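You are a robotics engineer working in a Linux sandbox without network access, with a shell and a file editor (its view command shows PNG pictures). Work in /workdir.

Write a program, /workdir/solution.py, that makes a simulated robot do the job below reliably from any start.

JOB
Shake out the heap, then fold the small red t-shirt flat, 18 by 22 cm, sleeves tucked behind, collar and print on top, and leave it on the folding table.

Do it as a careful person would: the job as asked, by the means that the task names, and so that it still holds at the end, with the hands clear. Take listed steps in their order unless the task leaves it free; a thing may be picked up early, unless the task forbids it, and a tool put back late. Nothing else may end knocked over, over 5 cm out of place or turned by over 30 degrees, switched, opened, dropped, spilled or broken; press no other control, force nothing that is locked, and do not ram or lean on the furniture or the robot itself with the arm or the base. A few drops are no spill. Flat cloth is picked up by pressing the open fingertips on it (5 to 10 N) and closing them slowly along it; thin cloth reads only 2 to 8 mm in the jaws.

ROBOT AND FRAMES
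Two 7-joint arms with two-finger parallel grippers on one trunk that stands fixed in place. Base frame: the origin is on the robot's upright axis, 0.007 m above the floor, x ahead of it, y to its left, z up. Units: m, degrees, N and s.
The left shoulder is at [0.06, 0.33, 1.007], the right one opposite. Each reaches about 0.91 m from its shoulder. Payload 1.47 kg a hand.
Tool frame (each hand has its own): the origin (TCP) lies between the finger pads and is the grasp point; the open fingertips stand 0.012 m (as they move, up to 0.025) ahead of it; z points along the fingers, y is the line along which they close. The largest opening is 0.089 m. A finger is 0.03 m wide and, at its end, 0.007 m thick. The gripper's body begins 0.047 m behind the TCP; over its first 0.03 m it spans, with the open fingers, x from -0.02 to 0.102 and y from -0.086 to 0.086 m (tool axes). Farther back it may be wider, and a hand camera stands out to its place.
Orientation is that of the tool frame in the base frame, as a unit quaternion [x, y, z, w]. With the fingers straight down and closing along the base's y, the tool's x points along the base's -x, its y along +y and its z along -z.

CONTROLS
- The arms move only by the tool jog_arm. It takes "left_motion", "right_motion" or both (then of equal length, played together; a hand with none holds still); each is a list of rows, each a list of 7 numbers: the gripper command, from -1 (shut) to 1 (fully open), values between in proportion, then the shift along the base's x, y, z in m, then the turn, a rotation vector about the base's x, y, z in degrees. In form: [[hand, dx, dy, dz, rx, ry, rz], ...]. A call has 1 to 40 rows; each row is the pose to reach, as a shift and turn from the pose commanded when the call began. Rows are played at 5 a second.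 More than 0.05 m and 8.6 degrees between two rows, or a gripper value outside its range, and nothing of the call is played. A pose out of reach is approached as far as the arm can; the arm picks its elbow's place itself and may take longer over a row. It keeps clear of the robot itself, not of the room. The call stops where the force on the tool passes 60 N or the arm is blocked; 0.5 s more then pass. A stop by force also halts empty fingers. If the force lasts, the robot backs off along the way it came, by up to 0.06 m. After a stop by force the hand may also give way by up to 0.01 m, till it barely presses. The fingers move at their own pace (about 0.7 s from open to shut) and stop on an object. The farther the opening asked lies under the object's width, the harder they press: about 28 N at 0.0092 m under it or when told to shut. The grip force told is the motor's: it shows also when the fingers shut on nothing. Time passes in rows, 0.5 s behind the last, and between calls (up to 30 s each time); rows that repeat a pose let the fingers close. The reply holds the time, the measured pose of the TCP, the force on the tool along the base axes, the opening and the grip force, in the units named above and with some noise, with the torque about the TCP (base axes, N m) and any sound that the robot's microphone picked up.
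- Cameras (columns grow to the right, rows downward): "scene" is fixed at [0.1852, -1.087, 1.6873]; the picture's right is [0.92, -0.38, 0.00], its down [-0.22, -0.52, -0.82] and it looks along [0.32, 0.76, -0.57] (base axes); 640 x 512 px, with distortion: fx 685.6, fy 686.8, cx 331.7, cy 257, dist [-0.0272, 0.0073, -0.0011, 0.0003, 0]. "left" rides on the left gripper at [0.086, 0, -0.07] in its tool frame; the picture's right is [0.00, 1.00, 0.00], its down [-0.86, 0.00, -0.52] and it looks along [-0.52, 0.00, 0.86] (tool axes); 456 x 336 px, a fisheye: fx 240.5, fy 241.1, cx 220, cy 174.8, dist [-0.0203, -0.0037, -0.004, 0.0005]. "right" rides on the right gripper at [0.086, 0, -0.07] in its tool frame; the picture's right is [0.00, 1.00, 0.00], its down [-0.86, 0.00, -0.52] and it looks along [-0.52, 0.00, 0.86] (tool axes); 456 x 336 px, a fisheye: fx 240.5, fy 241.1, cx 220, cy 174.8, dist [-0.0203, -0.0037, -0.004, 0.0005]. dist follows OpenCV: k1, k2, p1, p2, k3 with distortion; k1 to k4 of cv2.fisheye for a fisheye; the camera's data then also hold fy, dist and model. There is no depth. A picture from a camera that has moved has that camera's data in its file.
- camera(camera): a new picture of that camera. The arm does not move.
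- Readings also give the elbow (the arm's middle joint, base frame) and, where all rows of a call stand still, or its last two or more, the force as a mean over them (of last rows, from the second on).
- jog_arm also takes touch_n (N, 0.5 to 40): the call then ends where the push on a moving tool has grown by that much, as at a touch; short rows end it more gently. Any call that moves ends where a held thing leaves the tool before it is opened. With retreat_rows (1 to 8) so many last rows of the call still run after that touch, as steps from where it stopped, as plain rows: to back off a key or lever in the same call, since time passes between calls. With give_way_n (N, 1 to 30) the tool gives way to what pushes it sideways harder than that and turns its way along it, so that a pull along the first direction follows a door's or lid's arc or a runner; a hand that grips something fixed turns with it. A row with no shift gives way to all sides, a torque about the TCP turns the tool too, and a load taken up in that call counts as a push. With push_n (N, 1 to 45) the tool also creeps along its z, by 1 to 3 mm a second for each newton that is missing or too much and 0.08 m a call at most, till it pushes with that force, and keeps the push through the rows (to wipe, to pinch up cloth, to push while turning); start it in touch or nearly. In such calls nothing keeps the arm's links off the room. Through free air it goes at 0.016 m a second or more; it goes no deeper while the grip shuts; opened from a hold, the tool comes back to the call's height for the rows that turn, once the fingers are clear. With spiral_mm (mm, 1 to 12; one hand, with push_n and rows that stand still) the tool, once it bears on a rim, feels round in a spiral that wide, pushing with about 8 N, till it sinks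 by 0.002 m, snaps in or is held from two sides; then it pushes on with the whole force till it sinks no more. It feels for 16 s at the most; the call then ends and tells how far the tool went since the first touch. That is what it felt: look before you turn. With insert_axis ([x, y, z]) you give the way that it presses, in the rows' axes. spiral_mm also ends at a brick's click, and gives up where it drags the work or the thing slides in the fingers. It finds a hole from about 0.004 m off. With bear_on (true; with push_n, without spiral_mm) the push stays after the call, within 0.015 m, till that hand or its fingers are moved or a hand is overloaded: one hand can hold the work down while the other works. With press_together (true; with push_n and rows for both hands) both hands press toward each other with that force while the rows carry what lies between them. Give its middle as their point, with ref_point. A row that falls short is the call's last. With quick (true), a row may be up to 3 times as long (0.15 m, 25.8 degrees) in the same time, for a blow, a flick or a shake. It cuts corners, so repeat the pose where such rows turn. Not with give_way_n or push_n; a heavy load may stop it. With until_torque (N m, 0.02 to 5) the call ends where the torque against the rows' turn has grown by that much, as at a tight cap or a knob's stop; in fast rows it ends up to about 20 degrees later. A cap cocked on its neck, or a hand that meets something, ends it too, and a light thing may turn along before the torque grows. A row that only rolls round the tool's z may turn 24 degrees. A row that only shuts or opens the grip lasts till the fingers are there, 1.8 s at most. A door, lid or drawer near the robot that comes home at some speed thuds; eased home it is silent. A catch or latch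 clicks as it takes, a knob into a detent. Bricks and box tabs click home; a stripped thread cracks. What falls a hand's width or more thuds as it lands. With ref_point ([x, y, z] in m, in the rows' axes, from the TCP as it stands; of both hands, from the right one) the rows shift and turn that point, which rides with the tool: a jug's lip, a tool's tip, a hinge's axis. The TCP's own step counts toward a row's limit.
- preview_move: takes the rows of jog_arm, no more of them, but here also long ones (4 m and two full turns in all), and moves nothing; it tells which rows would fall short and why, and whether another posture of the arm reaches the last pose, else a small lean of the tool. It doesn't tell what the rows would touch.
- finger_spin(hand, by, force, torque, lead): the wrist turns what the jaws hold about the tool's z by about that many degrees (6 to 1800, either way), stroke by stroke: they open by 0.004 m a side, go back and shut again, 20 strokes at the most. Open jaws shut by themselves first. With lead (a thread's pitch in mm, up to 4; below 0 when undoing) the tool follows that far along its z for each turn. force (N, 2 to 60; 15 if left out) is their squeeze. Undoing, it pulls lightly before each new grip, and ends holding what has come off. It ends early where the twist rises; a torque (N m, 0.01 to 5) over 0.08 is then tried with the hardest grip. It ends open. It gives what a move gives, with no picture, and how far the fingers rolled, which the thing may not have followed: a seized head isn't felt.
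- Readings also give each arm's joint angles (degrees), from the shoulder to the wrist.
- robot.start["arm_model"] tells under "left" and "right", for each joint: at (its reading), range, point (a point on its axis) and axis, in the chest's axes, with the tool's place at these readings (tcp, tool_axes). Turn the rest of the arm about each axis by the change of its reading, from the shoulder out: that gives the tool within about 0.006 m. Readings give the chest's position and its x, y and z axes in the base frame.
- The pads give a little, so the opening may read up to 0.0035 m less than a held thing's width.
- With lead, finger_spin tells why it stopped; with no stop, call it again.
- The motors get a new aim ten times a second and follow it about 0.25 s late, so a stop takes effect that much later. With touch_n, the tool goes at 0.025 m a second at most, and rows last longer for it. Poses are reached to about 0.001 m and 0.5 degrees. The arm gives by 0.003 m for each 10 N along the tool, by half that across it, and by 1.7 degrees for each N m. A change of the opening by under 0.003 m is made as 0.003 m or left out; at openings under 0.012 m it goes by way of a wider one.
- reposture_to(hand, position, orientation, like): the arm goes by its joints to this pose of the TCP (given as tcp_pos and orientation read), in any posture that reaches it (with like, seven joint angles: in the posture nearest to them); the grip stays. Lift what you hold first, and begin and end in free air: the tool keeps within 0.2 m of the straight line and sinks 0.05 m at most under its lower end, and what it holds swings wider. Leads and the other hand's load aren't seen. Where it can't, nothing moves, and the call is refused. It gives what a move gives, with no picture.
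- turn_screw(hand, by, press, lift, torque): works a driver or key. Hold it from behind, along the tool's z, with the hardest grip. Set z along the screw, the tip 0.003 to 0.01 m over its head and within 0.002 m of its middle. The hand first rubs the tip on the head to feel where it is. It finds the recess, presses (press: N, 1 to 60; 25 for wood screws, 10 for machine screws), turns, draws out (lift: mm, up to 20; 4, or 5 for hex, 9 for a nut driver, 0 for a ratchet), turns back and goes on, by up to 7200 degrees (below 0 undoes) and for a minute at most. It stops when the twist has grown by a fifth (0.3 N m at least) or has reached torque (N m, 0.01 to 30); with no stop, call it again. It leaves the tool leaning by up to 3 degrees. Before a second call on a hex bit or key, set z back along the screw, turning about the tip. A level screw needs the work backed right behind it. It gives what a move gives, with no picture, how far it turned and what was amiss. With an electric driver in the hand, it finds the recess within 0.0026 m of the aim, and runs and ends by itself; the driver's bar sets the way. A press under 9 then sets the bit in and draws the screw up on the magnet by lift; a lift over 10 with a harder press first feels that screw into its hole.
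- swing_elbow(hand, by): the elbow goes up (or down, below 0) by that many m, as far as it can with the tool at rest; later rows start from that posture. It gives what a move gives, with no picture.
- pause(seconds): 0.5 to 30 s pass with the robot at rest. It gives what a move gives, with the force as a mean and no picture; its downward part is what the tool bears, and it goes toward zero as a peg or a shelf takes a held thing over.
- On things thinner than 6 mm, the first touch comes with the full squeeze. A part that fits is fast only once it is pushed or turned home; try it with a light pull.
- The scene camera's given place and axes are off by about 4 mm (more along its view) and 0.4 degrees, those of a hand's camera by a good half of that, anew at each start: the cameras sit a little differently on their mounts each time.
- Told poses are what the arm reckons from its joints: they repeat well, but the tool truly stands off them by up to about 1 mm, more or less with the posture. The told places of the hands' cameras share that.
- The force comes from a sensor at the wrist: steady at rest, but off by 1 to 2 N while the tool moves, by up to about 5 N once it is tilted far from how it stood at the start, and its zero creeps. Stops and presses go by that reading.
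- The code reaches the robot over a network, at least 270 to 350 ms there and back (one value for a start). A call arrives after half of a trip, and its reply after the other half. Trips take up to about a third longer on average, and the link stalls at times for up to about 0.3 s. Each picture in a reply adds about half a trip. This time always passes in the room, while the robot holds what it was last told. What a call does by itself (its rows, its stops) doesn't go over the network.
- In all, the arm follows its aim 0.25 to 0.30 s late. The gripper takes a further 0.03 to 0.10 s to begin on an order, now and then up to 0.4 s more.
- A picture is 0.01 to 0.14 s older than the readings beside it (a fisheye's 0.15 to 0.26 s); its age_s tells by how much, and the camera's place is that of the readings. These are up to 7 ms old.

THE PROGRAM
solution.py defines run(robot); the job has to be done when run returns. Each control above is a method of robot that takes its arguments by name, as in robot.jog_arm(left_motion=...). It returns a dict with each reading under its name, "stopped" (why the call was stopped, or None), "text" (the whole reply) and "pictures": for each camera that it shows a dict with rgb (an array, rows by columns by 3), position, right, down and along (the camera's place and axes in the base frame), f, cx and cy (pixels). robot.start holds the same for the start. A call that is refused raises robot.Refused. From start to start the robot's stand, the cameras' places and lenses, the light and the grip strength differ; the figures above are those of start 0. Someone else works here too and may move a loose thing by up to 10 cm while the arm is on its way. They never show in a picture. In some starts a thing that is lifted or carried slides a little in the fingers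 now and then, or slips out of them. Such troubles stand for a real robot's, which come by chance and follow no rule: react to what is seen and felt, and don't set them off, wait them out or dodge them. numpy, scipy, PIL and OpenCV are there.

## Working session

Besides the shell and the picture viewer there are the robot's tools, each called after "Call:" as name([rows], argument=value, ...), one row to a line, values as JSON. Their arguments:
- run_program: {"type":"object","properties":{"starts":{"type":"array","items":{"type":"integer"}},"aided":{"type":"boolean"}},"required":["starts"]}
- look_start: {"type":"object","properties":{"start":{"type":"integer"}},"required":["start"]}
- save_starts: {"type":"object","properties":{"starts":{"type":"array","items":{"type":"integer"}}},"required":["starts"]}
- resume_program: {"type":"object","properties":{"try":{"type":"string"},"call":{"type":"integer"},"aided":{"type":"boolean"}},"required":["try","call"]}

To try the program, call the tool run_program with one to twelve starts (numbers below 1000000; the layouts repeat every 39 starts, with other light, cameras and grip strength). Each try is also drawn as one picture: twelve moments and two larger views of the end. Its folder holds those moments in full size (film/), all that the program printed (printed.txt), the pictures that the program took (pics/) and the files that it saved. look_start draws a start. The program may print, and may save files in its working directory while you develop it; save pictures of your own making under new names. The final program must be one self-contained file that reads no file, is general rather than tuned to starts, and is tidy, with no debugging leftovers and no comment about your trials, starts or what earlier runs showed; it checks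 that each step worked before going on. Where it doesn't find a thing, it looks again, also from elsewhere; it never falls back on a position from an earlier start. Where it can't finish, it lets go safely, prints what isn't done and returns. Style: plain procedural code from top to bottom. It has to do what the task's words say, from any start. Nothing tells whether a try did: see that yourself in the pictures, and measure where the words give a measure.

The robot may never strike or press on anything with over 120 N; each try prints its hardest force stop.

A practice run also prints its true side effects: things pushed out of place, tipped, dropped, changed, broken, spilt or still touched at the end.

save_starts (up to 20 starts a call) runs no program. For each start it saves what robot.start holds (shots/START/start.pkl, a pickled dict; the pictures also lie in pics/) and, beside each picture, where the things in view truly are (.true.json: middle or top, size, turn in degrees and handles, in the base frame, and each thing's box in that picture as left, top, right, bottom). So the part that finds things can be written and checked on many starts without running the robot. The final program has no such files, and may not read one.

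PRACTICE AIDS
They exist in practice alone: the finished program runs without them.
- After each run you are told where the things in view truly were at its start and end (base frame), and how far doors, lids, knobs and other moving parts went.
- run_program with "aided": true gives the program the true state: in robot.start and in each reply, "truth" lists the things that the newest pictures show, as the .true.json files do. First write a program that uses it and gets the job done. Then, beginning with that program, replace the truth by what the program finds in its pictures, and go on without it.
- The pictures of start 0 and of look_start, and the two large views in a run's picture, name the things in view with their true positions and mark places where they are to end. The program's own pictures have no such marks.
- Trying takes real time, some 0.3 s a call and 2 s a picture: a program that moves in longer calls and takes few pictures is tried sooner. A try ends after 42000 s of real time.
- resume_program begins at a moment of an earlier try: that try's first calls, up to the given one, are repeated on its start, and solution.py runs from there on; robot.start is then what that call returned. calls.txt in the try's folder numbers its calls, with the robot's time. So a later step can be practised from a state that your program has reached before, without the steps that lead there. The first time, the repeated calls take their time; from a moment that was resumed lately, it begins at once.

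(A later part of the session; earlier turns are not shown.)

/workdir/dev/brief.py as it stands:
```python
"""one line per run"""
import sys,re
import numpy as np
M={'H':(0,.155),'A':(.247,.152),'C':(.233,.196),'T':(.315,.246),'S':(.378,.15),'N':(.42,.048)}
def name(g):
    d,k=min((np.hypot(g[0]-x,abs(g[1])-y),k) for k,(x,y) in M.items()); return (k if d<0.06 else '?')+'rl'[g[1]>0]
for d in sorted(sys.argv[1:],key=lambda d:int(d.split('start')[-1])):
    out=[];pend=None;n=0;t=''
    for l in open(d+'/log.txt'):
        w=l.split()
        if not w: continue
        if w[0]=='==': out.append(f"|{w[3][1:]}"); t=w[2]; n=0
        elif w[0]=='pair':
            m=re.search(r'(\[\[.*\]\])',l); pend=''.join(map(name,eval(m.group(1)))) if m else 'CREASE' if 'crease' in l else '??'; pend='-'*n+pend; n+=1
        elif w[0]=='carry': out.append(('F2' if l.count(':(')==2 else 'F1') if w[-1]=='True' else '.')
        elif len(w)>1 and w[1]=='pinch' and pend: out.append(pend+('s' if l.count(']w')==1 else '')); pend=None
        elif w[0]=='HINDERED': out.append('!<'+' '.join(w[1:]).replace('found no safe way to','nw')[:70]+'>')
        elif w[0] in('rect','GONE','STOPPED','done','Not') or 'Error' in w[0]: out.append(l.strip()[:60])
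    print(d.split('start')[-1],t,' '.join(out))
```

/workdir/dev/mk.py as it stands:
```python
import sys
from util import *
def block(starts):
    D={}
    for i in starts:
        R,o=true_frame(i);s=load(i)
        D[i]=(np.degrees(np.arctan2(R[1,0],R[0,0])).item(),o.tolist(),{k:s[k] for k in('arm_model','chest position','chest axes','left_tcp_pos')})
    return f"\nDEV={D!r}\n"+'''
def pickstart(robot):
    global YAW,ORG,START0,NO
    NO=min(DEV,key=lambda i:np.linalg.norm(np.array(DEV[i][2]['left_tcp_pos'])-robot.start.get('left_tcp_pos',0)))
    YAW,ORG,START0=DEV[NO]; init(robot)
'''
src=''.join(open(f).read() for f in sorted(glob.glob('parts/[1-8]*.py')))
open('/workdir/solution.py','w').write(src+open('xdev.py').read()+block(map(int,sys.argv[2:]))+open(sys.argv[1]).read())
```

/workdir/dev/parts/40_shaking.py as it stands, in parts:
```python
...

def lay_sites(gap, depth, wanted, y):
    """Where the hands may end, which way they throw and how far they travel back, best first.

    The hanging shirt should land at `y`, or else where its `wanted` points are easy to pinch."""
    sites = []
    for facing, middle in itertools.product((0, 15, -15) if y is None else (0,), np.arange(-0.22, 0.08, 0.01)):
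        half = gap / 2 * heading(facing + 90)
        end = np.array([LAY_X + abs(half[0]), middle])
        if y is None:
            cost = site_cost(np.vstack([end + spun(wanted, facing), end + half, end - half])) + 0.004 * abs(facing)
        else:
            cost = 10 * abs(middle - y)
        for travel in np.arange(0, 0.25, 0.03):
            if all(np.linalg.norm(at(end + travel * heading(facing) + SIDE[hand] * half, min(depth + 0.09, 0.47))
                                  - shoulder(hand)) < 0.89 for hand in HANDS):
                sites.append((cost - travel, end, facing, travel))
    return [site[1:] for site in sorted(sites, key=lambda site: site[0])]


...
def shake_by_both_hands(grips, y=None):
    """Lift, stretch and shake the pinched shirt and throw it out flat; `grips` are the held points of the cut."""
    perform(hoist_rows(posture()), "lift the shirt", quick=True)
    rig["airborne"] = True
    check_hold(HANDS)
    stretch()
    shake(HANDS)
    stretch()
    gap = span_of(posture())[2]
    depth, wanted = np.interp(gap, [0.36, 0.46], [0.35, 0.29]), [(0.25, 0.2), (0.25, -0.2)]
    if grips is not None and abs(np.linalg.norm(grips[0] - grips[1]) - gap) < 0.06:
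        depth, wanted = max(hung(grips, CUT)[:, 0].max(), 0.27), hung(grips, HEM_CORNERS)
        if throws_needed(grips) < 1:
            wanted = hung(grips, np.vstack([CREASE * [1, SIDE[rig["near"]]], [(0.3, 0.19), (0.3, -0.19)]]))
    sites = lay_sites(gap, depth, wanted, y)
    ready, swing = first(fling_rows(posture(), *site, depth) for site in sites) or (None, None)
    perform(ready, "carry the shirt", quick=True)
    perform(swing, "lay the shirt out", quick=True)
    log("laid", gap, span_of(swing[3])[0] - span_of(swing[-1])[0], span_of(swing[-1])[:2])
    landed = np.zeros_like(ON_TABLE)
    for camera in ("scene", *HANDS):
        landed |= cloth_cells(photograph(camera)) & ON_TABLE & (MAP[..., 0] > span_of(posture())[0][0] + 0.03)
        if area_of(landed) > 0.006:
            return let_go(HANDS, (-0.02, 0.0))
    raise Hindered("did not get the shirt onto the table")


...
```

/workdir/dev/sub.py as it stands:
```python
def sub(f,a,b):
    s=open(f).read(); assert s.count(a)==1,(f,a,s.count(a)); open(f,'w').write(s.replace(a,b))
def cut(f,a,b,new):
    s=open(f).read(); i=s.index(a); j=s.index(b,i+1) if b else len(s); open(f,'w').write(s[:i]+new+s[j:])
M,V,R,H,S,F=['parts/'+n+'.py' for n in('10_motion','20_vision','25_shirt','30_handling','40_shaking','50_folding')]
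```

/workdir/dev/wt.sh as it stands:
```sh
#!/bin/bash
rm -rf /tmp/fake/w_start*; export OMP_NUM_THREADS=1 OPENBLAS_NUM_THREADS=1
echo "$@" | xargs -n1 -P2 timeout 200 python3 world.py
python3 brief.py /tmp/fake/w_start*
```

View /workdir/start0/pics/000_scene.png

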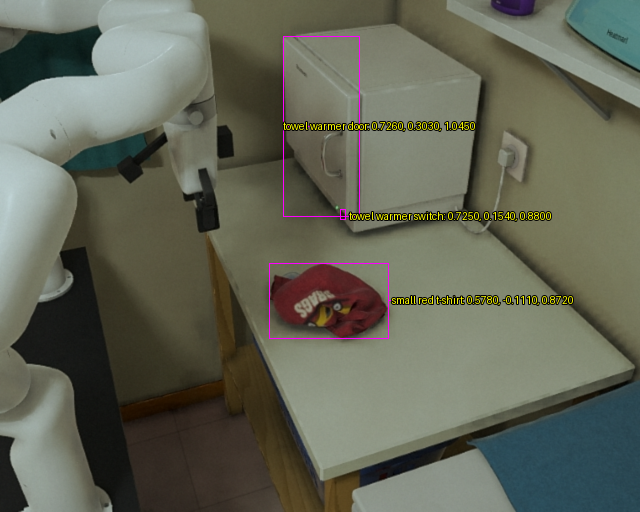

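```bash
cd /workdir/dev; python3 - <<'E'
from sub import *
sub(S,"def lay_sites(gap, depth, wanted, y):","def lay_sites(gap, depth, wanted, y, facings):")
sub(S,"itertools.product((0, 15, -15) if y is None else (0,), np.arange(-0.22, 0.08, 0.01))","itertools.product(facings, np.arange(-0.22, 0.08, 0.01))")
sub(S,"""[(0.25, 0.2), (0.25, -0.2)]
""","""[(0.25, 0.2), (0.25, -0.2)]
    facings = (0, 15, -15) if y is None else (0,)
""")
sub(S,"""[(0.3, 0.19), (0.3, -0.19)]]))
    sites = lay_sites(gap, depth, wanted, y)""","""[(0.3, 0.19), (0.3, -0.19)]]))
            facings = (0,)
    sites = lay_sites(gap, depth, wanted, y, facings)""")
E
python3 mk.py e12.py $(seq 0 38); time ./wt.sh 0 1 2 3 4 5 6 7 8 9 10 11 20 29
```

```text
0 122s |.18 |.43 HrNl |.66 HlHr |.92 CREASE |.77 F1 |.5 F2 |.26 rect [0.22, 0.184] 84.560
1 214s |.21 |.43 HlNr |.64 HlHr |.91 F2 |.71 |.71 ---------------?rCls |.41 -----??s |.4 -----??s |.4 -----??s |.4 -----??s |.4 -----??s |.42 !<found no corner of the shirt within reac (right reach [-0.1, -0.2, 0.0> |.42 !<found no corner of the shirt within reac (right reach [-0.1, -0.2, 0.0> |.42 !<found no corner of the shirt within reac (right reach [-0.1, -0.2, 0.0> |.42 -----??s |.39 !<found no corner of the shirt within reac (right reach [-0.169, -0.229,> |.39 !<found no corner of the shirt within reac (right reach [-0.169, -0.229,> |.39 !<found no corner of the shirt within reac (right reach [-0.169, -0.229,> |.39 !<found no corner of the shirt within reac (right reach [-0.169, -0.229,> |.39 !<found no corner of the shirt within reac (right reach [-0.169, -0.229,>
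2 118s |.14 |.28 ?? |.59 ---?lTl |.79 CREASE |.75 F1 |.48 . F2 |.3 rect [0.244, 0.184] 31.840
3 154s |.16 |.23 ?? |.61 TrHr |.86 HlHr |.86 F1 |.67 CREASE |.75 F1 |.48 F2 |.3 rect [0.186, 0.24] 37.480
4 167s |.25 |.37 ?? |.63 NlHl |.81 HlHr |.96 F2 |.74 CREASEs |.83 F1 |.51 . F2 |.32 rect [0.264, 0.196] 39.080
5 115s |.16 |.45 -?? |.66 F1 |.46 CREASE |.8 F1 |.5 . F2 |.32 rect [0.258, 0.188] 0.000
6 166s |.28 |.42 ??s |.68 TrHr |.91 HlHr |.91 F1 |.7 CREASE |.78 F1 |.5 F2 |.26 rect [0.186, 0.218] 62.160
7 134s |.21 |.43 HrNl |.66 HlHr |.92 CREASE |.77 F1 |.5 . . . . . . F1 |.5 . . . . . F2 |.33 rect [0.276, 0.184] 45.200
8 254s |.19 |.21 ?? |.61 ClHl |.88 HrHl |.89 CREASEs !<nw reach the shirt (left reach [-0.181, 0.109, 0.211])> |.79 HlHrs |.89 F2 |.7 |.7 |.7 Hl?r |.89 F2 |.69 CREASEs |.78 F1 |.48 . F2 |.3 rect [0.248, 0.186] 50.600
9 125s |.21 |.42 ?lHl |.71 F2 |.53 CREASEs |.82 F1 |.5 . F2 |.32 rect [0.262, 0.194] 55.200
10 187s |.18 |.42 ??s |.78 HrTr |.96 |.96 . F1 |.73 |.73 |.73 |.73 Hl?r |.96 F1 |.73 CREASE |.81 F1 |.5 F2 |.32 rect [0.188, 0.26] 34.000
11 203s |.2 |.42 -??s |.69 F2 |.52 |.52 TlNr |.85 TlHl |.87 HlHr |.87 F2 |.68 CREASE |.76 F1 |.48 F2 |.25 rect [0.218, 0.186] 65.680
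20 246s |.22 |.42 ?? |.71 HlTl |.88 HlHr |.88 ----HlCls |.88 HlHr |.88 -HlHr |.88 ----HlNl |.75 HlHr |.88 -HlHr |.88 ----HlNr |.63
29 242s |.17 |.4 ?? |.66 HlTl |.86 HlHr |.86 F1 |.67 |.67 ---HlNl |.73 HlHr |.86 F1 |.67 |.67 ---HlNr |.61 HlHr |.86 F1 |.67 |.67 Hl?r |.86
real	2m13.845s
user	4m9.339s
sys	0m4.225s
```

```bash
cd /workdir/dev; python3 mk.py e12.py 0 1 2 3 4 5 6 7 8 9 10 11
```

```text
(no output)
```

Call:
run_program(starts=[0,1,2,3,4,5,6,7,8,9,10,11], aided=true)

```text
start 0: the program ran to its end; ended at 252 s after 109 calls; force stops 0; side effects: none; picture: runs/017_start0/film.png
truly, at the start (base frame, m): small red t-shirt middle [0.578, -0.111, 0.872], its own corners (two of the hem, then the upper outer ends) [[0.639, -0.105, 0.848], [0.558, -0.133, 0.883], [0.514, 0.0, 0.847], [0.651, -0.165, 0.847]], the middle of its top edge [0.537, -0.113, 0.855], 21% lying open; towel warmer door middle [0.726, 0.303, 1.045], turned to 0.0 degrees (shut 0.0, open 110.0); towel warmer switch middle [0.725, 0.154, 0.88], turned to -7.0 degrees (shut -7.0, open 7.0)
truly, at the end (base frame, m): folding table top [0.634, -0.115, 0.846], turned -91.0 degrees; small red t-shirt middle [0.524, -0.129, 0.863], its own corners (two of the hem, then the upper outer ends) [[0.497, -0.047, 0.853], [0.496, -0.08, 0.853], [0.573, -0.179, 0.86], [0.553, -0.123, 0.871]], the middle of its top edge [0.575, -0.057, 0.876], 24% lying open; towel warmer switch middle [0.725, 0.154, 0.88], turned to -7.0 degrees (shut -7.0, open 7.0); towel warmer door middle [0.726, 0.303, 1.045], turned to 0.0 degrees (shut 0.0, open 110.0)
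truly, parts that move: towel warmer door turns from 0 (shut) to 110 (open) degrees: 0 at the start, 0 to 0 on the way, 0 at the end; towel warmer switch turns from -7 (shut) to 7 (open) degrees: -7 at the start, -7 to -7 on the way, -7 at the end; tumble dryer water tank slides from 0 (shut) to 200 (open) mm: 0 at the start, 0 to 0 on the way, 0 at the end; tumble dryer program dial turns from 0 (shut) to 315 (open) degrees: 0 at the start, 0 to 0 on the way, 0 at the end

start 1: the program ran to its end; ended at 260 s after 105 calls; force stops 0; side effects: none; picture: runs/017_start1/film.png
truly, at the start (base frame, m): folding table top [0.613, -0.14, 0.846], turned -93.0 degrees; small red t-shirt middle [0.521, -0.137, 0.873], its own corners (two of the hem, then the upper outer ends) [[0.468, -0.227, 0.848], [0.521, -0.184, 0.866], [0.536, -0.261, 0.847], [0.451, -0.052, 0.847]], the middle of its top edge [0.584, -0.145, 0.856], 22% lying open; towel warmer door middle [0.723, 0.274, 1.045], turned to 0.0 degrees (shut 0.0, open 110.0); towel warmer switch middle [0.715, 0.125, 0.88], turned to -7.0 degrees (shut -7.0, open 7.0); guest towel middle [0.211, 0.502, 1.098], its own corners [[0.056, 0.499, 0.925], [0.363, 0.484, 0.928], [0.364, 0.507, 0.958], [0.065, 0.519, 0.959]], 5% lying open
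truly, at the end (base frame, m): folding table top [0.613, -0.14, 0.846], turned -93.0 degrees; small red t-shirt middle [0.56, -0.201, 0.862], its own corners (two of the hem, then the upper outer ends) [[0.558, -0.389, 0.867], [0.667, -0.257, 0.852], [0.581, -0.007, 0.874], [0.601, -0.155, 0.854]], the middle of its top edge [0.552, -0.1, 0.853], 38% lying open; guest towel middle [0.211, 0.502, 1.098], its own corners [[0.056, 0.499, 0.925], [0.363, 0.484, 0.928], [0.364, 0.507, 0.958], [0.065, 0.519, 0.959]], 5% lying open; towel warmer door middle [0.723, 0.274, 1.045], turned to 0.0 degrees (shut 0.0, open 110.0)
truly, parts that move: towel warmer door turns from 0 (shut) to 110 (open) degrees: 0 at the start, 0 to 0 on the way, 0 at the end; towel warmer switch turns from -7 (shut) to 7 (open) degrees: -7 at the start, -7 to -7 on the way, -7 at the end; tumble dryer water tank slides from 0 (shut) to 200 (open) mm: 0 at the start, 0 to 0 on the way, 0 at the end; tumble dryer program dial turns from 0 (shut) to 315 (open) degrees: 0 at the start, 0 to 0 on the way, 0 at the end

start 2: the program ran to its end; ended at 254 s after 102 calls; force stops 0; side effects: none; picture: runs/017_start2/film.png
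truly, at the start (base frame, m): folding table top [0.567, -0.435, 0.85], turned -139.0 degrees; small red t-shirt middle [0.489, -0.373, 0.882], its own corners (two of the hem, then the upper outer ends) [[0.538, -0.385, 0.852], [0.493, -0.366, 0.852], [0.442, -0.283, 0.851], [0.525, -0.449, 0.851]], the middle of its top edge [0.415, -0.367, 0.852], 20% lying open
truly, at the end (base frame, m): folding table top [0.567, -0.435, 0.85], turned -139.0 degrees; small red t-shirt middle [0.497, -0.438, 0.859], its own corners (two of the hem, then the upper outer ends) [[0.419, -0.686, 0.856], [0.262, -0.46, 0.86], [0.554, -0.291, 0.868], [0.686, -0.553, 0.851]], the middle of its top edge [0.536, -0.375, 0.859], 67% lying open; guest towel middle [0.748, 0.301, 1.102], its own corners [[0.637, 0.41, 0.93], [0.841, 0.179, 0.932], [0.858, 0.194, 0.962], [0.658, 0.417, 0.964]], 5% lying open
truly, parts that move: tumble dryer water tank slides from 0 (shut) to 200 (open) mm: 0 at the start, 0 to 0 on the way, 0 at the end; towel warmer door turns from 0 (shut) to 110 (open) degrees: 0 at the start, 0 to 0 on the way, 0 at the end; towel warmer switch turns from -7 (shut) to 7 (open) degrees: -7 at the start, -7 to -7 on the way, -7 at the end; tumble dryer program dial turns from 0 (shut) to 315 (open) degrees: 0 at the start, 0 to 0 on the way, 0 at the end

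start 3: the program ran to its end; ended at 233 s after 94 calls; force stops 0; side effects: none; picture: runs/017_start3/film.png
truly, at the start (base frame, m): folding table top [0.485, 0.448, 0.845], turned -38.0 degrees; small red t-shirt middle [0.386, 0.377, 0.871], its own corners (two of the hem, then the upper outer ends) [[0.416, 0.43, 0.847], [0.407, 0.395, 0.874], [0.332, 0.463, 0.846], [0.476, 0.427, 0.846]], the middle of its top edge [0.364, 0.355, 0.852], 22% lying open; towel warmer switch middle [0.328, 0.684, 0.879], turned to -7.0 degrees (shut -7.0, open 7.0); towel warmer door middle [0.21, 0.776, 1.044], turned to 0.0 degrees (shut 0.0, open 110.0); towel warmer plug middle [0.653, 0.822, 1.045], turned -38.0 degrees; towel warmer cord middle [0.615, 0.815, 0.907]
truly, at the end (base frame, m): folding table top [0.485, 0.448, 0.845], turned -38.0 degrees; small red t-shirt middle [0.56, 0.332, 0.853], its own corners (two of the hem, then the upper outer ends) [[0.465, 0.577, 0.847], [0.346, 0.363, 0.853], [0.624, 0.144, 0.86], [0.734, 0.45, 0.846]], the middle of its top edge [0.597, 0.292, 0.848], 66% lying open
truly, parts that move: towel warmer switch turns from -7 (shut) to 7 (open) degrees: -7 at the start, -7 to -7 on the way, -7 at the end; towel warmer door turns from 0 (shut) to 110 (open) degrees: 0 at the start, 0 to 0 on the way, 0 at the end; tumble dryer water tank slides from 0 (shut) to 200 (open) mm: 0 at the start, 0 to 0 on the way, 0 at the end; tumble dryer program dial turns from 0 (shut) to 315 (open) degrees: 0 at the start, 0 to 0 on the way, 0 at the end

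start 4: the program ran to its end; ended at 289 s after 114 calls; force stops 0; side effects: none; picture: runs/017_start4/film.png
truly, at the start (base frame, m): folding table top [0.609, -0.163, 0.851], turned -94.0 degrees; small red t-shirt middle [0.526, -0.147, 0.877], its own corners (two of the hem, then the upper outer ends) [[0.613, -0.189, 0.86], [0.584, -0.164, 0.876], [0.451, -0.226, 0.867], [0.618, -0.092, 0.852]], the middle of its top edge [0.604, -0.165, 0.888], 22% lying open; towel warmer door middle [0.725, 0.249, 1.05], turned to 0.0 degrees (shut 0.0, open 110.0); towel warmer switch middle [0.715, 0.1, 0.885], turned to -7.0 degrees (shut -7.0, open 7.0)
truly, at the end (base frame, m): folding table top [0.609, -0.163, 0.851], turned -94.0 degrees; small red t-shirt middle [0.476, -0.148, 0.862], its own corners (two of the hem, then the upper outer ends) [[0.429, 0.07, 0.869], [0.481, 0.074, 0.853], [0.581, -0.24, 0.887], [0.526, -0.254, 0.86]], the middle of its top edge [0.451, -0.342, 0.853], 43% lying open; guest towel middle [0.217, 0.485, 1.103], its own corners [[0.062, 0.484, 0.93], [0.369, 0.464, 0.933], [0.37, 0.487, 0.963], [0.071, 0.503, 0.965]], 5% lying open; towel warmer door middle [0.725, 0.249, 1.05], turned to 0.0 degrees (shut 0.0, open 110.0); towel warmer switch middle [0.715, 0.1, 0.885], turned to -7.0 degrees (shut -7.0, open 7.0)
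truly, parts that move: towel warmer door turns from 0 (shut) to 110 (open) degrees: 0 at the start, 0 to 0 on the way, 0 at the end; towel warmer switch turns from -7 (shut) to 7 (open) degrees: -7 at the start, -7 to -7 on the way, -7 at the end; tumble dryer water tank slides from 0 (shut) to 200 (open) mm: 0 at the start, 0 to 0 on the way, 0 at the end

start 5: the program ran to its end; ended at 254 s after 120 calls; force stops 0; side effects: none; picture: runs/017_start5/film.png
truly, at the start (base frame, m): small red t-shirt middle [0.521, 0.316, 0.887], its own corners (two of the hem, then the upper outer ends) [[0.502, 0.327, 0.856], [0.509, 0.281, 0.857], [0.541, 0.376, 0.856], [0.444, 0.286, 0.856]], the middle of its top edge [0.493, 0.383, 0.862], 19% lying open; towel warmer door middle [0.376, 0.703, 1.054], turned to 0.0 degrees (shut 0.0, open 110.0); towel warmer switch middle [0.473, 0.59, 0.889], turned to -7.0 degrees (shut -7.0, open 7.0)
truly, at the end (base frame, m): folding table top [0.581, 0.327, 0.855], turned -50.0 degrees; small red t-shirt middle [0.609, 0.303, 0.86], its own corners (two of the hem, then the upper outer ends) [[0.55, 0.058, 0.857], [0.837, 0.182, 0.867], [0.79, 0.469, 0.864], [0.355, 0.331, 0.869]], the middle of its top edge [0.557, 0.464, 0.859], 88% lying open
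truly, parts that move: towel warmer door turns from 0 (shut) to 110 (open) degrees: 0 at the start, 0 to 0 on the way, 0 at the end; towel warmer switch turns from -7 (shut) to 7 (open) degrees: -7 at the start, -7 to -7 on the way, -7 at the end; tumble dryer water tank slides from 0 (shut) to 200 (open) mm: 0 at the start, 0 to 0 on the way, 0 at the end; tumble dryer program dial turns from 0 (shut) to 315 (open) degrees: 0 at the start, 0 to 0 on the way, 0 at the end

start 6: the program ran to its end; ended at 350 s after 145 calls; force stops 0; side effects: none; picture: runs/017_start6/film.png
truly, at the start (base frame, m): folding table top [0.506, 0.429, 0.858], turned -41.0 degrees; small red t-shirt middle [0.389, 0.384, 0.889], its own corners (two of the hem, then the upper outer ends) [[0.404, 0.442, 0.859], [0.383, 0.412, 0.867], [0.3, 0.379, 0.859], [0.476, 0.409, 0.859]], the middle of its top edge [0.37, 0.328, 0.866], 18% lying open; towel warmer door middle [0.246, 0.769, 1.057], turned to 0.0 degrees (shut 0.0, open 110.0); towel warmer switch middle [0.359, 0.671, 0.892], turned to -7.0 degrees (shut -7.0, open 7.0); towel warmer plug middle [0.69, 0.795, 1.058], turned -41.0 degrees
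truly, at the end (base frame, m): folding table top [0.506, 0.429, 0.858], turned -41.0 degrees; small red t-shirt middle [0.514, 0.315, 0.867], its own corners (two of the hem, then the upper outer ends) [[0.7, 0.267, 0.876], [0.651, 0.147, 0.867], [0.456, 0.396, 0.866], [0.446, 0.305, 0.869]], the middle of its top edge [0.353, 0.43, 0.859], 53% lying open; tumble dryer water tank middle [0.826, 0.017, 0.776], slid to 0.0 (shut 0.0, open 0.2); hand towel middle [1.039, 0.251, 0.86], its own corners [[1.28, 0.287, 0.863], [1.054, 0.486, 0.851], [0.815, 0.213, 0.84], [1.038, 0.031, 0.873]], 100% lying open
truly, parts that move: towel warmer door turns from 0 (shut) to 110 (open) degrees: 0 at the start, 0 to 0 on the way, 0 at the end; towel warmer switch turns from -7 (shut) to 7 (open) degrees: -7 at the start, -7 to -7 on the way, -7 at the end; tumble dryer water tank slides from 0 (shut) to 200 (open) mm: 0 at the start, 0 to 0 on the way, 0 at the end; tumble dryer program dial turns from 0 (shut) to 315 (open) degrees: 0 at the start, 0 to 0 on the way, 0 at the end

start 7: the program ran to its end; ended at 269 s after 84 calls; force stops 0; side effects: none; picture: runs/017_start7/film.png
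truly, at the start (base frame, m): folding table top [0.439, -0.487, 0.859], turned -129.0 degrees; small red t-shirt middle [0.354, -0.385, 0.889], its own corners (two of the hem, then the upper outer ends) [[0.425, -0.422, 0.86], [0.356, -0.397, 0.86], [0.31, -0.337, 0.86], [0.343, -0.482, 0.86]], the middle of its top edge [0.265, -0.35, 0.855], 19% lying open; guest towel middle [0.492, 0.269, 1.11], its own corners [[0.365, 0.358, 0.938], [0.605, 0.164, 0.94], [0.618, 0.182, 0.971], [0.384, 0.369, 0.972]], 5% lying open
truly, at the end (base frame, m): folding table top [0.439, -0.487, 0.859], turned -129.0 degrees; small red t-shirt middle [0.388, -0.391, 0.872], its own corners (two of the hem, then the upper outer ends) [[0.476, -0.214, 0.897], [0.506, -0.273, 0.86], [0.334, -0.456, 0.899], [0.356, -0.48, 0.873]], the middle of its top edge [0.264, -0.522, 0.86], 44% lying open; guest towel middle [0.492, 0.269, 1.11], its own corners [[0.365, 0.358, 0.938], [0.605, 0.164, 0.94], [0.618, 0.182, 0.971], [0.384, 0.369, 0.972]], 5% lying open
truly, parts that move: towel warmer door turns from 0 (shut) to 110 (open) degrees: 0 at the start, 0 to 0 on the way, 0 at the end; tumble dryer water tank slides from 0 (shut) to 200 (open) mm: 0 at the start, 0 to 0 on the way, 0 at the end; towel warmer switch turns from -7 (shut) to 7 (open) degrees: -7 at the start, -7 to -7 on the way, -7 at the end

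start 8: the program ran to its end; ended at 282 s after 119 calls; force stops 0; side effects: none; picture: runs/017_start8/film.png
truly, at the start (base frame, m): folding table top [0.64, -0.172, 0.855], turned -95.0 degrees; small red t-shirt middle [0.554, -0.071, 0.882], its own corners (two of the hem, then the upper outer ends) [[0.514, -0.005, 0.874], [0.557, -0.041, 0.9], [0.533, -0.176, 0.859], [0.48, -0.001, 0.856]], the middle of its top edge [0.526, -0.044, 0.856], 20% lying open
truly, at the end (base frame, m): folding table top [0.64, -0.172, 0.855], turned -95.0 degrees; small red t-shirt middle [0.515, -0.148, 0.873], its own corners (two of the hem, then the upper outer ends) [[0.514, -0.061, 0.856], [0.529, -0.13, 0.856], [0.546, -0.216, 0.868], [0.557, -0.131, 0.876]], the middle of its top edge [0.517, -0.041, 0.867], 24% lying open; guest towel middle [0.263, 0.484, 1.106], its own corners [[0.121, 0.483, 0.923], [0.423, 0.461, 0.938], [0.408, 0.484, 0.965], [0.104, 0.512, 0.979]], 6% lying open; towel warmer door middle [0.764, 0.238, 1.054], turned to 0.0 degrees (shut 0.0, open 110.0)
truly, parts that move: towel warmer door turns from 0 (shut) to 110 (open) degrees: 0 at the start, 0 to 0 on the way, 0 at the end; towel warmer switch turns from -7 (shut) to 7 (open) degrees: -7 at the start, -7 to -7 on the way, -7 at the end; tumble dryer water tank slides from 0 (shut) to 200 (open) mm: 0 at the start, 0 to 0 on the way, 0 at the end; tumble dryer program dial turns from 0 (shut) to 315 (open) degrees: 0 at the start, 0 to 0 on the way, 0 at the end

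start 9: the program ran to its end; ended at 316 s after 129 calls; force stops 0; side effects: none; picture: runs/017_start9/film.png
truly, at the start (base frame, m): folding table top [0.638, -0.191, 0.858], turned -97.0 degrees; small red t-shirt middle [0.543, -0.164, 0.886], its own corners (two of the hem, then the upper outer ends) [[0.525, -0.238, 0.866], [0.534, -0.237, 0.863], [0.548, -0.267, 0.859], [0.491, -0.07, 0.859]], the middle of its top edge [0.6, -0.168, 0.872], 21% lying open; towel warmer switch middle [0.756, 0.067, 0.892], turned to -7.0 degrees (shut -7.0, open 7.0); towel warmer door middle [0.773, 0.215, 1.057], turned to 0.0 degrees (shut 0.0, open 110.0)
truly, at the end (base frame, m): folding table top [0.638, -0.191, 0.858], turned -97.0 degrees; small red t-shirt middle [0.576, -0.175, 0.874], its own corners (two of the hem, then the upper outer ends) [[0.516, -0.094, 0.86], [0.683, -0.121, 0.86], [0.519, -0.176, 0.871], [0.631, -0.16, 0.874]], the middle of its top edge [0.577, -0.103, 0.874], 26% lying open; guest towel middle [0.277, 0.475, 1.11], its own corners [[0.122, 0.482, 0.937], [0.428, 0.448, 0.94], [0.43, 0.469, 0.97], [0.132, 0.501, 0.971]], 5% lying open; towel warmer door middle [0.773, 0.215, 1.057], turned to 0.0 degrees (shut 0.0, open 110.0)
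truly, parts that move: towel warmer switch turns from -7 (shut) to 7 (open) degrees: -7 at the start, -7 to -7 on the way, -7 at the end; towel warmer door turns from 0 (shut) to 110 (open) degrees: 0 at the start, 0 to 0 on the way, 0 at the end; tumble dryer water tank slides from 0 (shut) to 200 (open) mm: 0 at the start, 0 to 0 on the way, 0 at the end; tumble dryer program dial turns from 0 (shut) to 315 (open) degrees: 0 at the start, 0 to 0 on the way, 0 at the end

start 10: the program ran to its end; ended at 71 s after 32 calls; force stops 0; side effects: race tee on the floor; picture: runs/017_start10/film.png
truly, at the start (base frame, m): folding table top [0.536, 0.378, 0.861], turned -46.0 degrees; small red t-shirt middle [0.439, 0.365, 0.893], its own corners (two of the hem, then the upper outer ends) [[0.437, 0.315, 0.863], [0.411, 0.36, 0.883], [0.508, 0.317, 0.863], [0.35, 0.355, 0.862]], the middle of its top edge [0.514, 0.419, 0.866], 18% lying open; towel warmer switch middle [0.411, 0.632, 0.895], turned to -7.0 degrees (shut -7.0, open 7.0); towel warmer door middle [0.307, 0.739, 1.06], turned to 0.0 degrees (shut 0.0, open 110.0); towel warmer plug middle [0.752, 0.727, 1.061], turned -46.0 degrees; towel warmer cord middle [0.713, 0.725, 0.923]
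truly, at the end (base frame, m): folding table top [0.536, 0.378, 0.861], turned -46.0 degrees; small red t-shirt middle [0.483, 0.117, 0.029], its own corners (two of the hem, then the upper outer ends) [[0.49, 0.142, 0.055], [0.303, 0.162, 0.013], [0.373, 0.254, 0.013], [0.491, 0.032, 0.046]], the middle of its top edge [0.557, 0.188, 0.013], 31% lying open
truly, parts that move: towel warmer switch turns from -7 (shut) to 7 (open) degrees: -7 at the start, -7 to -7 on the way, -7 at the end; towel warmer door turns from 0 (shut) to 110 (open) degrees: 0 at the start, 0 to 0 on the way, 0 at the end; tumble dryer water tank slides from 0 (shut) to 200 (open) mm: 0 at the start, 0 to 0 on the way, 0 at the end

start 11: the program ran to its end; ended at 334 s after 138 calls; force stops 0; side effects: none; picture: runs/017_start11/film.png
truly, at the start (base frame, m): folding table top [0.611, -0.363, 0.844], turned -139.0 degrees; small red t-shirt middle [0.579, -0.236, 0.873], its own corners (two of the hem, then the upper outer ends) [[0.523, -0.213, 0.846], [0.561, -0.236, 0.846], [0.538, -0.351, 0.846], [0.618, -0.126, 0.845]], the middle of its top edge [0.61, -0.23, 0.849], 22% lying open
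truly, at the end (base frame, m): folding table top [0.611, -0.363, 0.844], turned -139.0 degrees; small red t-shirt middle [0.617, -0.267, 0.859], its own corners (two of the hem, then the upper outer ends) [[0.678, -0.176, 0.848], [0.681, -0.272, 0.85], [0.647, -0.265, 0.856], [0.643, -0.284, 0.86]], the middle of its top edge [0.689, -0.167, 0.853], 29% lying open; towel warmer switch middle [0.872, -0.252, 0.878], turned to -7.0 degrees (shut -7.0, open 7.0); towel warmer door middle [0.985, -0.155, 1.043], turned to 0.0 degrees (shut 0.0, open 110.0); towel warmer cord middle [0.947, -0.56, 0.906]; towel warmer plug middle [0.947, -0.598, 1.044], turned -139.0 degrees
truly, parts that move: tumble dryer water tank slides from 0 (shut) to 200 (open) mm: 0 at the start, 0 to 0 on the way, 0 at the end; towel warmer door turns from 0 (shut) to 110 (open) degrees: 0 at the start, 0 to 0 on the way, 0 at the end; towel warmer switch turns from -7 (shut) to 7 (open) degrees: -7 at the start, -7 to -7 on the way, -7 at the end; tumble dryer program dial turns from 0 (shut) to 315 (open) degrees: 0 at the start, 0 to 0 on the way, 0 at the end
```

```bash
cd /workdir/dev; python3 brief.py ../runs/017_start*; grep -l leant ../runs/017_start*/log.txt
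```

```text
0 251s |.21 |.41 ?? |.7 -HrCr |.8 HlHrs |.93 F2 |.74 CREASE |.79 F2 |.47 . F2 |.24 rect [0.203, 0.194] 48.640
1 259s |.22 |.38 ?? |.61 HrTr |.83 HrHls !<lost hold of the cloth (arms [-0.134, 0.131, 0.217])> |.4 ?? |.53 HlTl |.93 CREASE STOPPED stopped in row 5 (right hand): the held thing left t !<was stopped trying to shake the shirt (left room [-0.035, 0.174, 0.154> |.38
2 253s |.2 |.43 TlSr !<lost hold of the cloth None> |.35 ?? |.69 |.69 CrHr |.57 --ArHr STOPPED stopped in row 5 (right hand): the held thing left t !<lost hold of the cloth (left reach [-0.356, 0.065, 0.286])> |.28 ?? |.56 -AlHl |.67
3 232s |.22 |.35 ?? |.59 NlCl |.64 -?? |.47 |.47 ---?? |.68 |.68 HlCl |.66
4 289s |.22 |.43 ?? |.48 ArHr |.88 HrHl |.94 CREASE |.47 |.47 F1 |.44 |.44 F1 |.43 |.43 . . . . . . !<could not reach the shoulders (arms [-0.072, 0.159, 0.125])> |.43 |.43 . . . . . . !<could not reach the shoulders (arms [-0.054, 0.14, 0.125])> |.43 |.43 . . . . . . !<could not reach the shoulders (arms [-0.072, 0.159, 0.125])> |.43 |.43 . . . . . . !<could not reach the shoulders (arms [-0.053, 0.139, 0.125])> |.43 |.43 . . . . . . !<could not reach the shoulders (left reach [-0.218, 0.125, 0.232])>
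5 253s |.19 |.27 ?? |.45 ?? |.44 ?? |.46 ?? |.47 ??s |.73 TrHr |.88
6 329s |.18 |.25 ?? |.34 ?? |.48 NlTl |.6 |.6 TrHr |.59 HlAl |.78 F2 |.61 CREASE |.74 F1 |.55 F1 |.54 F1
7 268s |.19 |.32 ?? |.56 ?rHl |.83 CREASE |.54 F1 |.43 . . . . . . F1 |.44 . . . . . . !<could not reach the shoulders (right room [0.042, 0.127, 0.125])> |.44 . . . . . . !<could not reach the shoulders (right reach [-0.053, 0.138, 0.156])> |.44 . . . . . . !<could not reach the shoulders (right reach [-0.037, 0.112, 0.168])> |.44 . . . . . . !<could not reach the shoulders (right room [0.042, 0.127, 0.125])> |.44 . . . . . . !<could not reach the shoulders (arms [-0.189, 0.184, 0.179])>
8 281s |.2 |.25 ?? |.38 ?? |.65 HrHl |.8 HrHl |.76 CREASE |.48 F1 |.41 . . . . . . F1 |.44 . . . . F2 STOPPED stopped in row 5 (left hand): the arm was blocked (f !<was stopped trying to look at the table (arms [-0.084, 0.083, 0.109])> |.24 rect [0.21, 0.196] 39.880
9 315s |.21 |.42 ?? |.51 ?? |.56 |.56 NlTl |.61 ?? |.74 HrHl |.9 CREASE |.69 F2 |.45 . . . . F2 STOPPED stopped in row 5 (left hand): the arm was blocked; t !<was stopped trying to look at the table (arms [-0.126, 0.01, 0.17])> |.26 rect [0.218, 0.207] 47.320
10 71s |.18 |.36 ?? |.31 GONE
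11 309s |.22 |.33 ?? |.74 HrHl |.71 HlTl |.85 HlHr STOPPED stopped in row 2 (left hand): the held thing left th !<lost hold of the cloth (arms [0.025, 0.11, 0.13])> |.34 ?? |.91 F2 |.74 CREASE |.69 F1 |.59 F1 |.52 F2
../runs/017_start8/log.txt
```

```bash
cd /workdir/dev; cat tops.py; python3 tops.py 8 240 017_start0 017_start4 017_start9
```

```text
"""tops.py cols width run... : top views of runs with the pinch places"""
from dv import *
def jogs(d):
    out=[]
    with open(d+'/jogs.pk','rb') as f:
        try:
            while 1: out.append(pickle.load(f))
        except EOFError: return out
if __name__=='__main__':
  ims=[];lab=[]
  for r in sys.argv[3:]:
    d=r if '/' in r else '../runs/'+r; J=jogs(d); fs=sorted(glob.glob(d+'/s*_top_*')); T=[pickle.load(open(f,'rb'))['r']['t'] for f in fs]+[1e9]
    for k,f in enumerate(fs):
        if k and T[k]-T[k-1]<4.5: continue
        v=view_of(f); im=draw(v,None); nxt=[t for t in T if t>T[k]+4.5][0]
        for a,kw,b in J:
            if 'push_n' in kw and T[k]<b['t']<nxt:
                for h in HANDS:
                    if h+'_motion' in kw:
                        p=to_table(b[h+'_tcp_pos']); y=(rig['axes'].T@Rotation.from_quat(b[h+'_orientation']).as_matrix())[:,1]*0.02
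                        cv2.line(im,px(p-y),px(p+y),(0,200,0),2); cv2.putText(im,f"{h[0]}{b[h+'_gripper_width']*1000:.1f}",px(p+[0.025,0.02,0]),0,0.45,(255,0,0),1)
        ims.append(crop(im)); lab.append(r.split('start')[-1]+f.split('/')[-1][:4]+f" {T[k]:.0f}s")
  tile(ims,int(sys.argv[1]),int(sys.argv[2]),labels=lab)
```

View /workdir/pics/a.png

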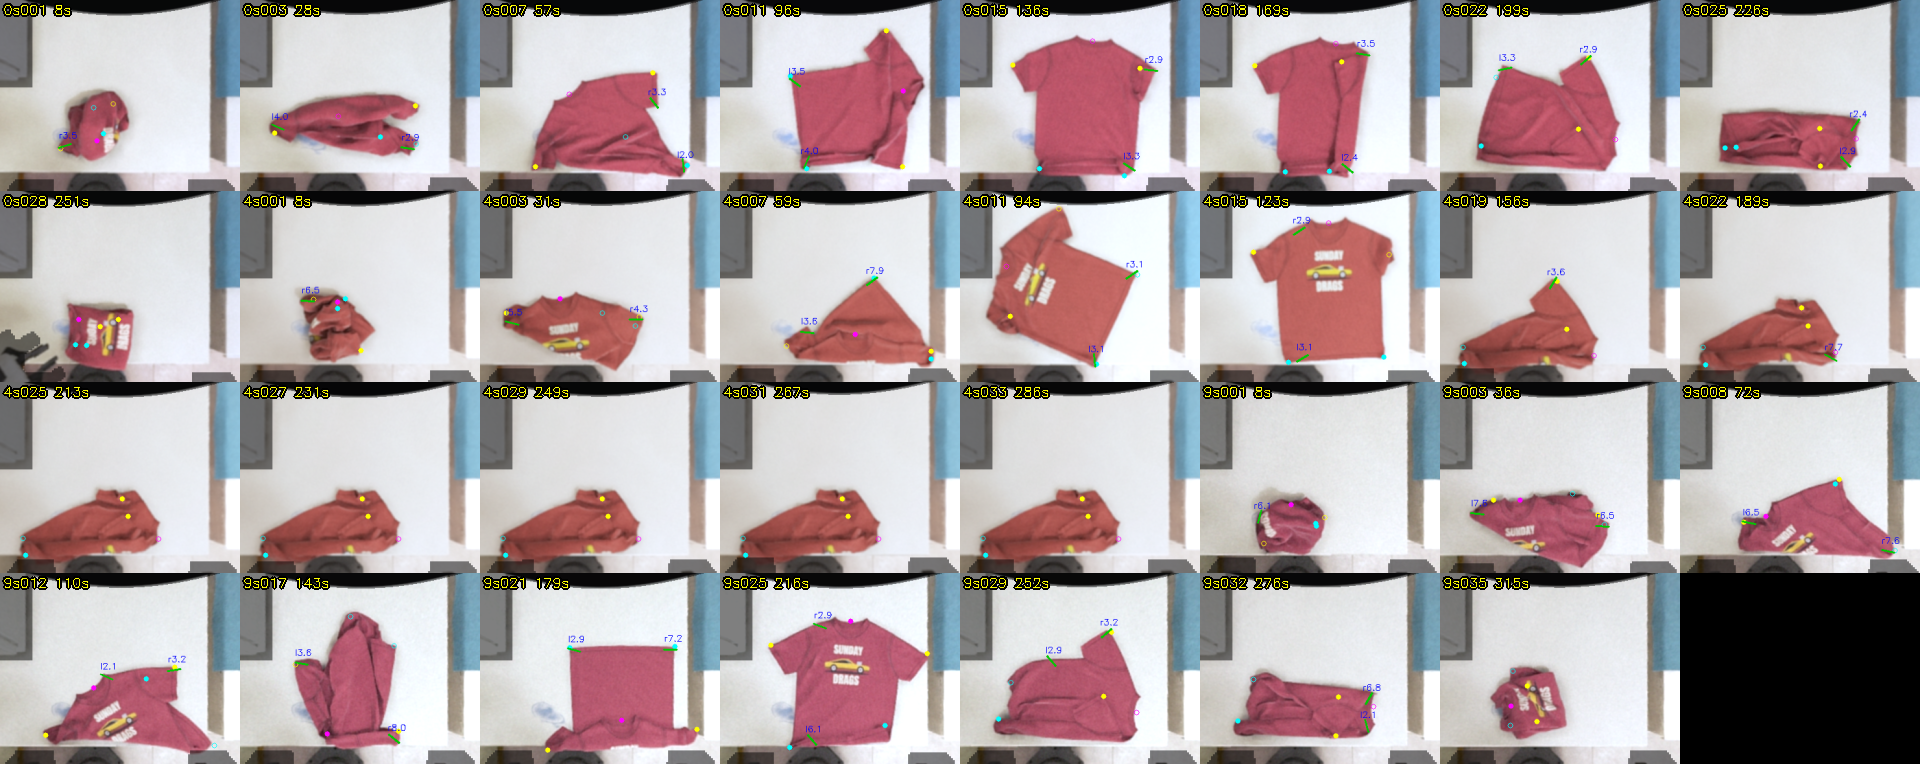

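```bash
cd /workdir/dev; cat t6.py; python3 t6.py ../runs/017_start0/s022* ../runs/017_start0/s025* ../runs/017_start0/s028*; tail -32 ../runs/017_start0/log.txt
```

```text
from dv import *
ims=[]
for f in sys.argv[1:]:
    v=view_of(f); im=draw(v,None)
    im=cv2.resize(im,None,fx=3,fy=3,interpolation=cv2.INTER_CUBIC)
    for x in np.arange(-0.25,0.3,0.05):
        for y in np.arange(-0.35,0.25,0.05):
            c=tuple(3*np.array(px((x,y)))+1); cv2.drawMarker(im,c,(255,0,0) if abs(x)>1e-6 or abs(y)>1e-6 else (0,255,0),0,7,1)
    ims.append(im[3*90:3*330,3*220:3*490])
tile(ims,2,810)
  reposture left [61.4, 31.2, -78.1, 80.1, -149.4, -92.4, 153.1] [ 14. -15.  -1. 113.  -0.  82.   0.] 159.0
    -> [42.3, -17.6, -43.2, 126.5, -92.3, -28.9, 47.6] 162.4 stopped (left hand): the arm was blocked; the commanded pose is now the measured one
  reposture left [42.3, -17.6, -43.2, 126.5, -92.3, -28.9, 47.6] [ 29. -31.  -1. 126.  -0.  85.   0.] 162.4
    -> [37.5, -17.5, -37.2, 126.8, -86.0, -23.1, 43.6] 164.7 stopped (left hand): the arm was blocked (forearm on something outside); the commanded pose is now the measured one
  reposture left [37.5, -17.5, -37.2, 126.8, -86.0, -23.1, 43.6] [ 29. -15.  -1. 113.  -0.  82.   0.] 164.7
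    -> [31.0, -15.3, -2.0, 113.2, -0.5, 81.9, 0.6] 168.6 None
== s018 169s 0.74
   excess ()
   crease {hem:[-0.205, -0.071] angle:351.479 size:1.000 side:-1 face_up:False crease:0.355}
   pair 0 ([-0.183, -0.155] [0.167, -0.207]) crease
181s/2078 pinch l[-0.181, -0.156, 0.031]w2.4 r[0.171, -0.204, 0.03]w3.5
185s/2120 stretch l[-0.113, 0.133, 0.423]w2.4 r[-0.111, -0.254, 0.422]w3.5
189s/2147 stretch l[-0.113, 0.138, 0.423]w2.4 r[-0.112, -0.259, 0.423]w3.5
   laid 0.397 [0.21, 0.0] ([-0.16, -0.05] 0.000)
196s/2206 let_go l[-0.176, 0.151, 0.154]w28.4 r[-0.179, -0.245, 0.155]w28.4
== s022 199s 0.79
   crease {hem:[-0.07, 0.171] angle:-94.000 size:1.000 side:-1 face_up:False crease:0.375}
   excess {1:(0.164 0.119) -1:()}
   carry {left:([0.124, 0.095] [-0.215, 0.015]) right:([0.151, -0.152] [-0.303, 0.021])} True
216s/2304 pinch l[0.126, 0.099, 0.028]w3.3 r[0.154, -0.15, 0.028]w2.9
   ease 0.350 ((-79 30) (-49 15))
224s/2405 let_go l[-0.118, 0.119, 0.15]w27.9 r[-0.18, -0.129, 0.153]w28.4
== s025 226s 0.47
   crease {hem:[-0.071, 0.171] angle:-94.000 size:1.000 side:-1 face_up:False crease:0.371}
   excess {1:() -1:()}
   carry {left:([-0.167, -0.209] [0.027, 0.392]) right:([-0.047, -0.244] [0.027, 0.392])} (arms [-0.176, -0.098, 0.211])
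   carry {left:([-0.167, -0.209] [0.02, 0.288]) right:([-0.047, -0.244] [0.02, 0.288])} True
240s/2477 pinch l[-0.161, -0.212, 0.027]w2.9 r[-0.047, -0.242, 0.028]w2.4
   ease 1.000 ((-139 52) (-34 35))
248s/2589 let_go l[-0.142, 0.106, 0.153]w27.5 r[-0.025, 0.074, 0.157]w28.4
== s028 251s 0.24
   rect [0.203, 0.194] 48.640
```

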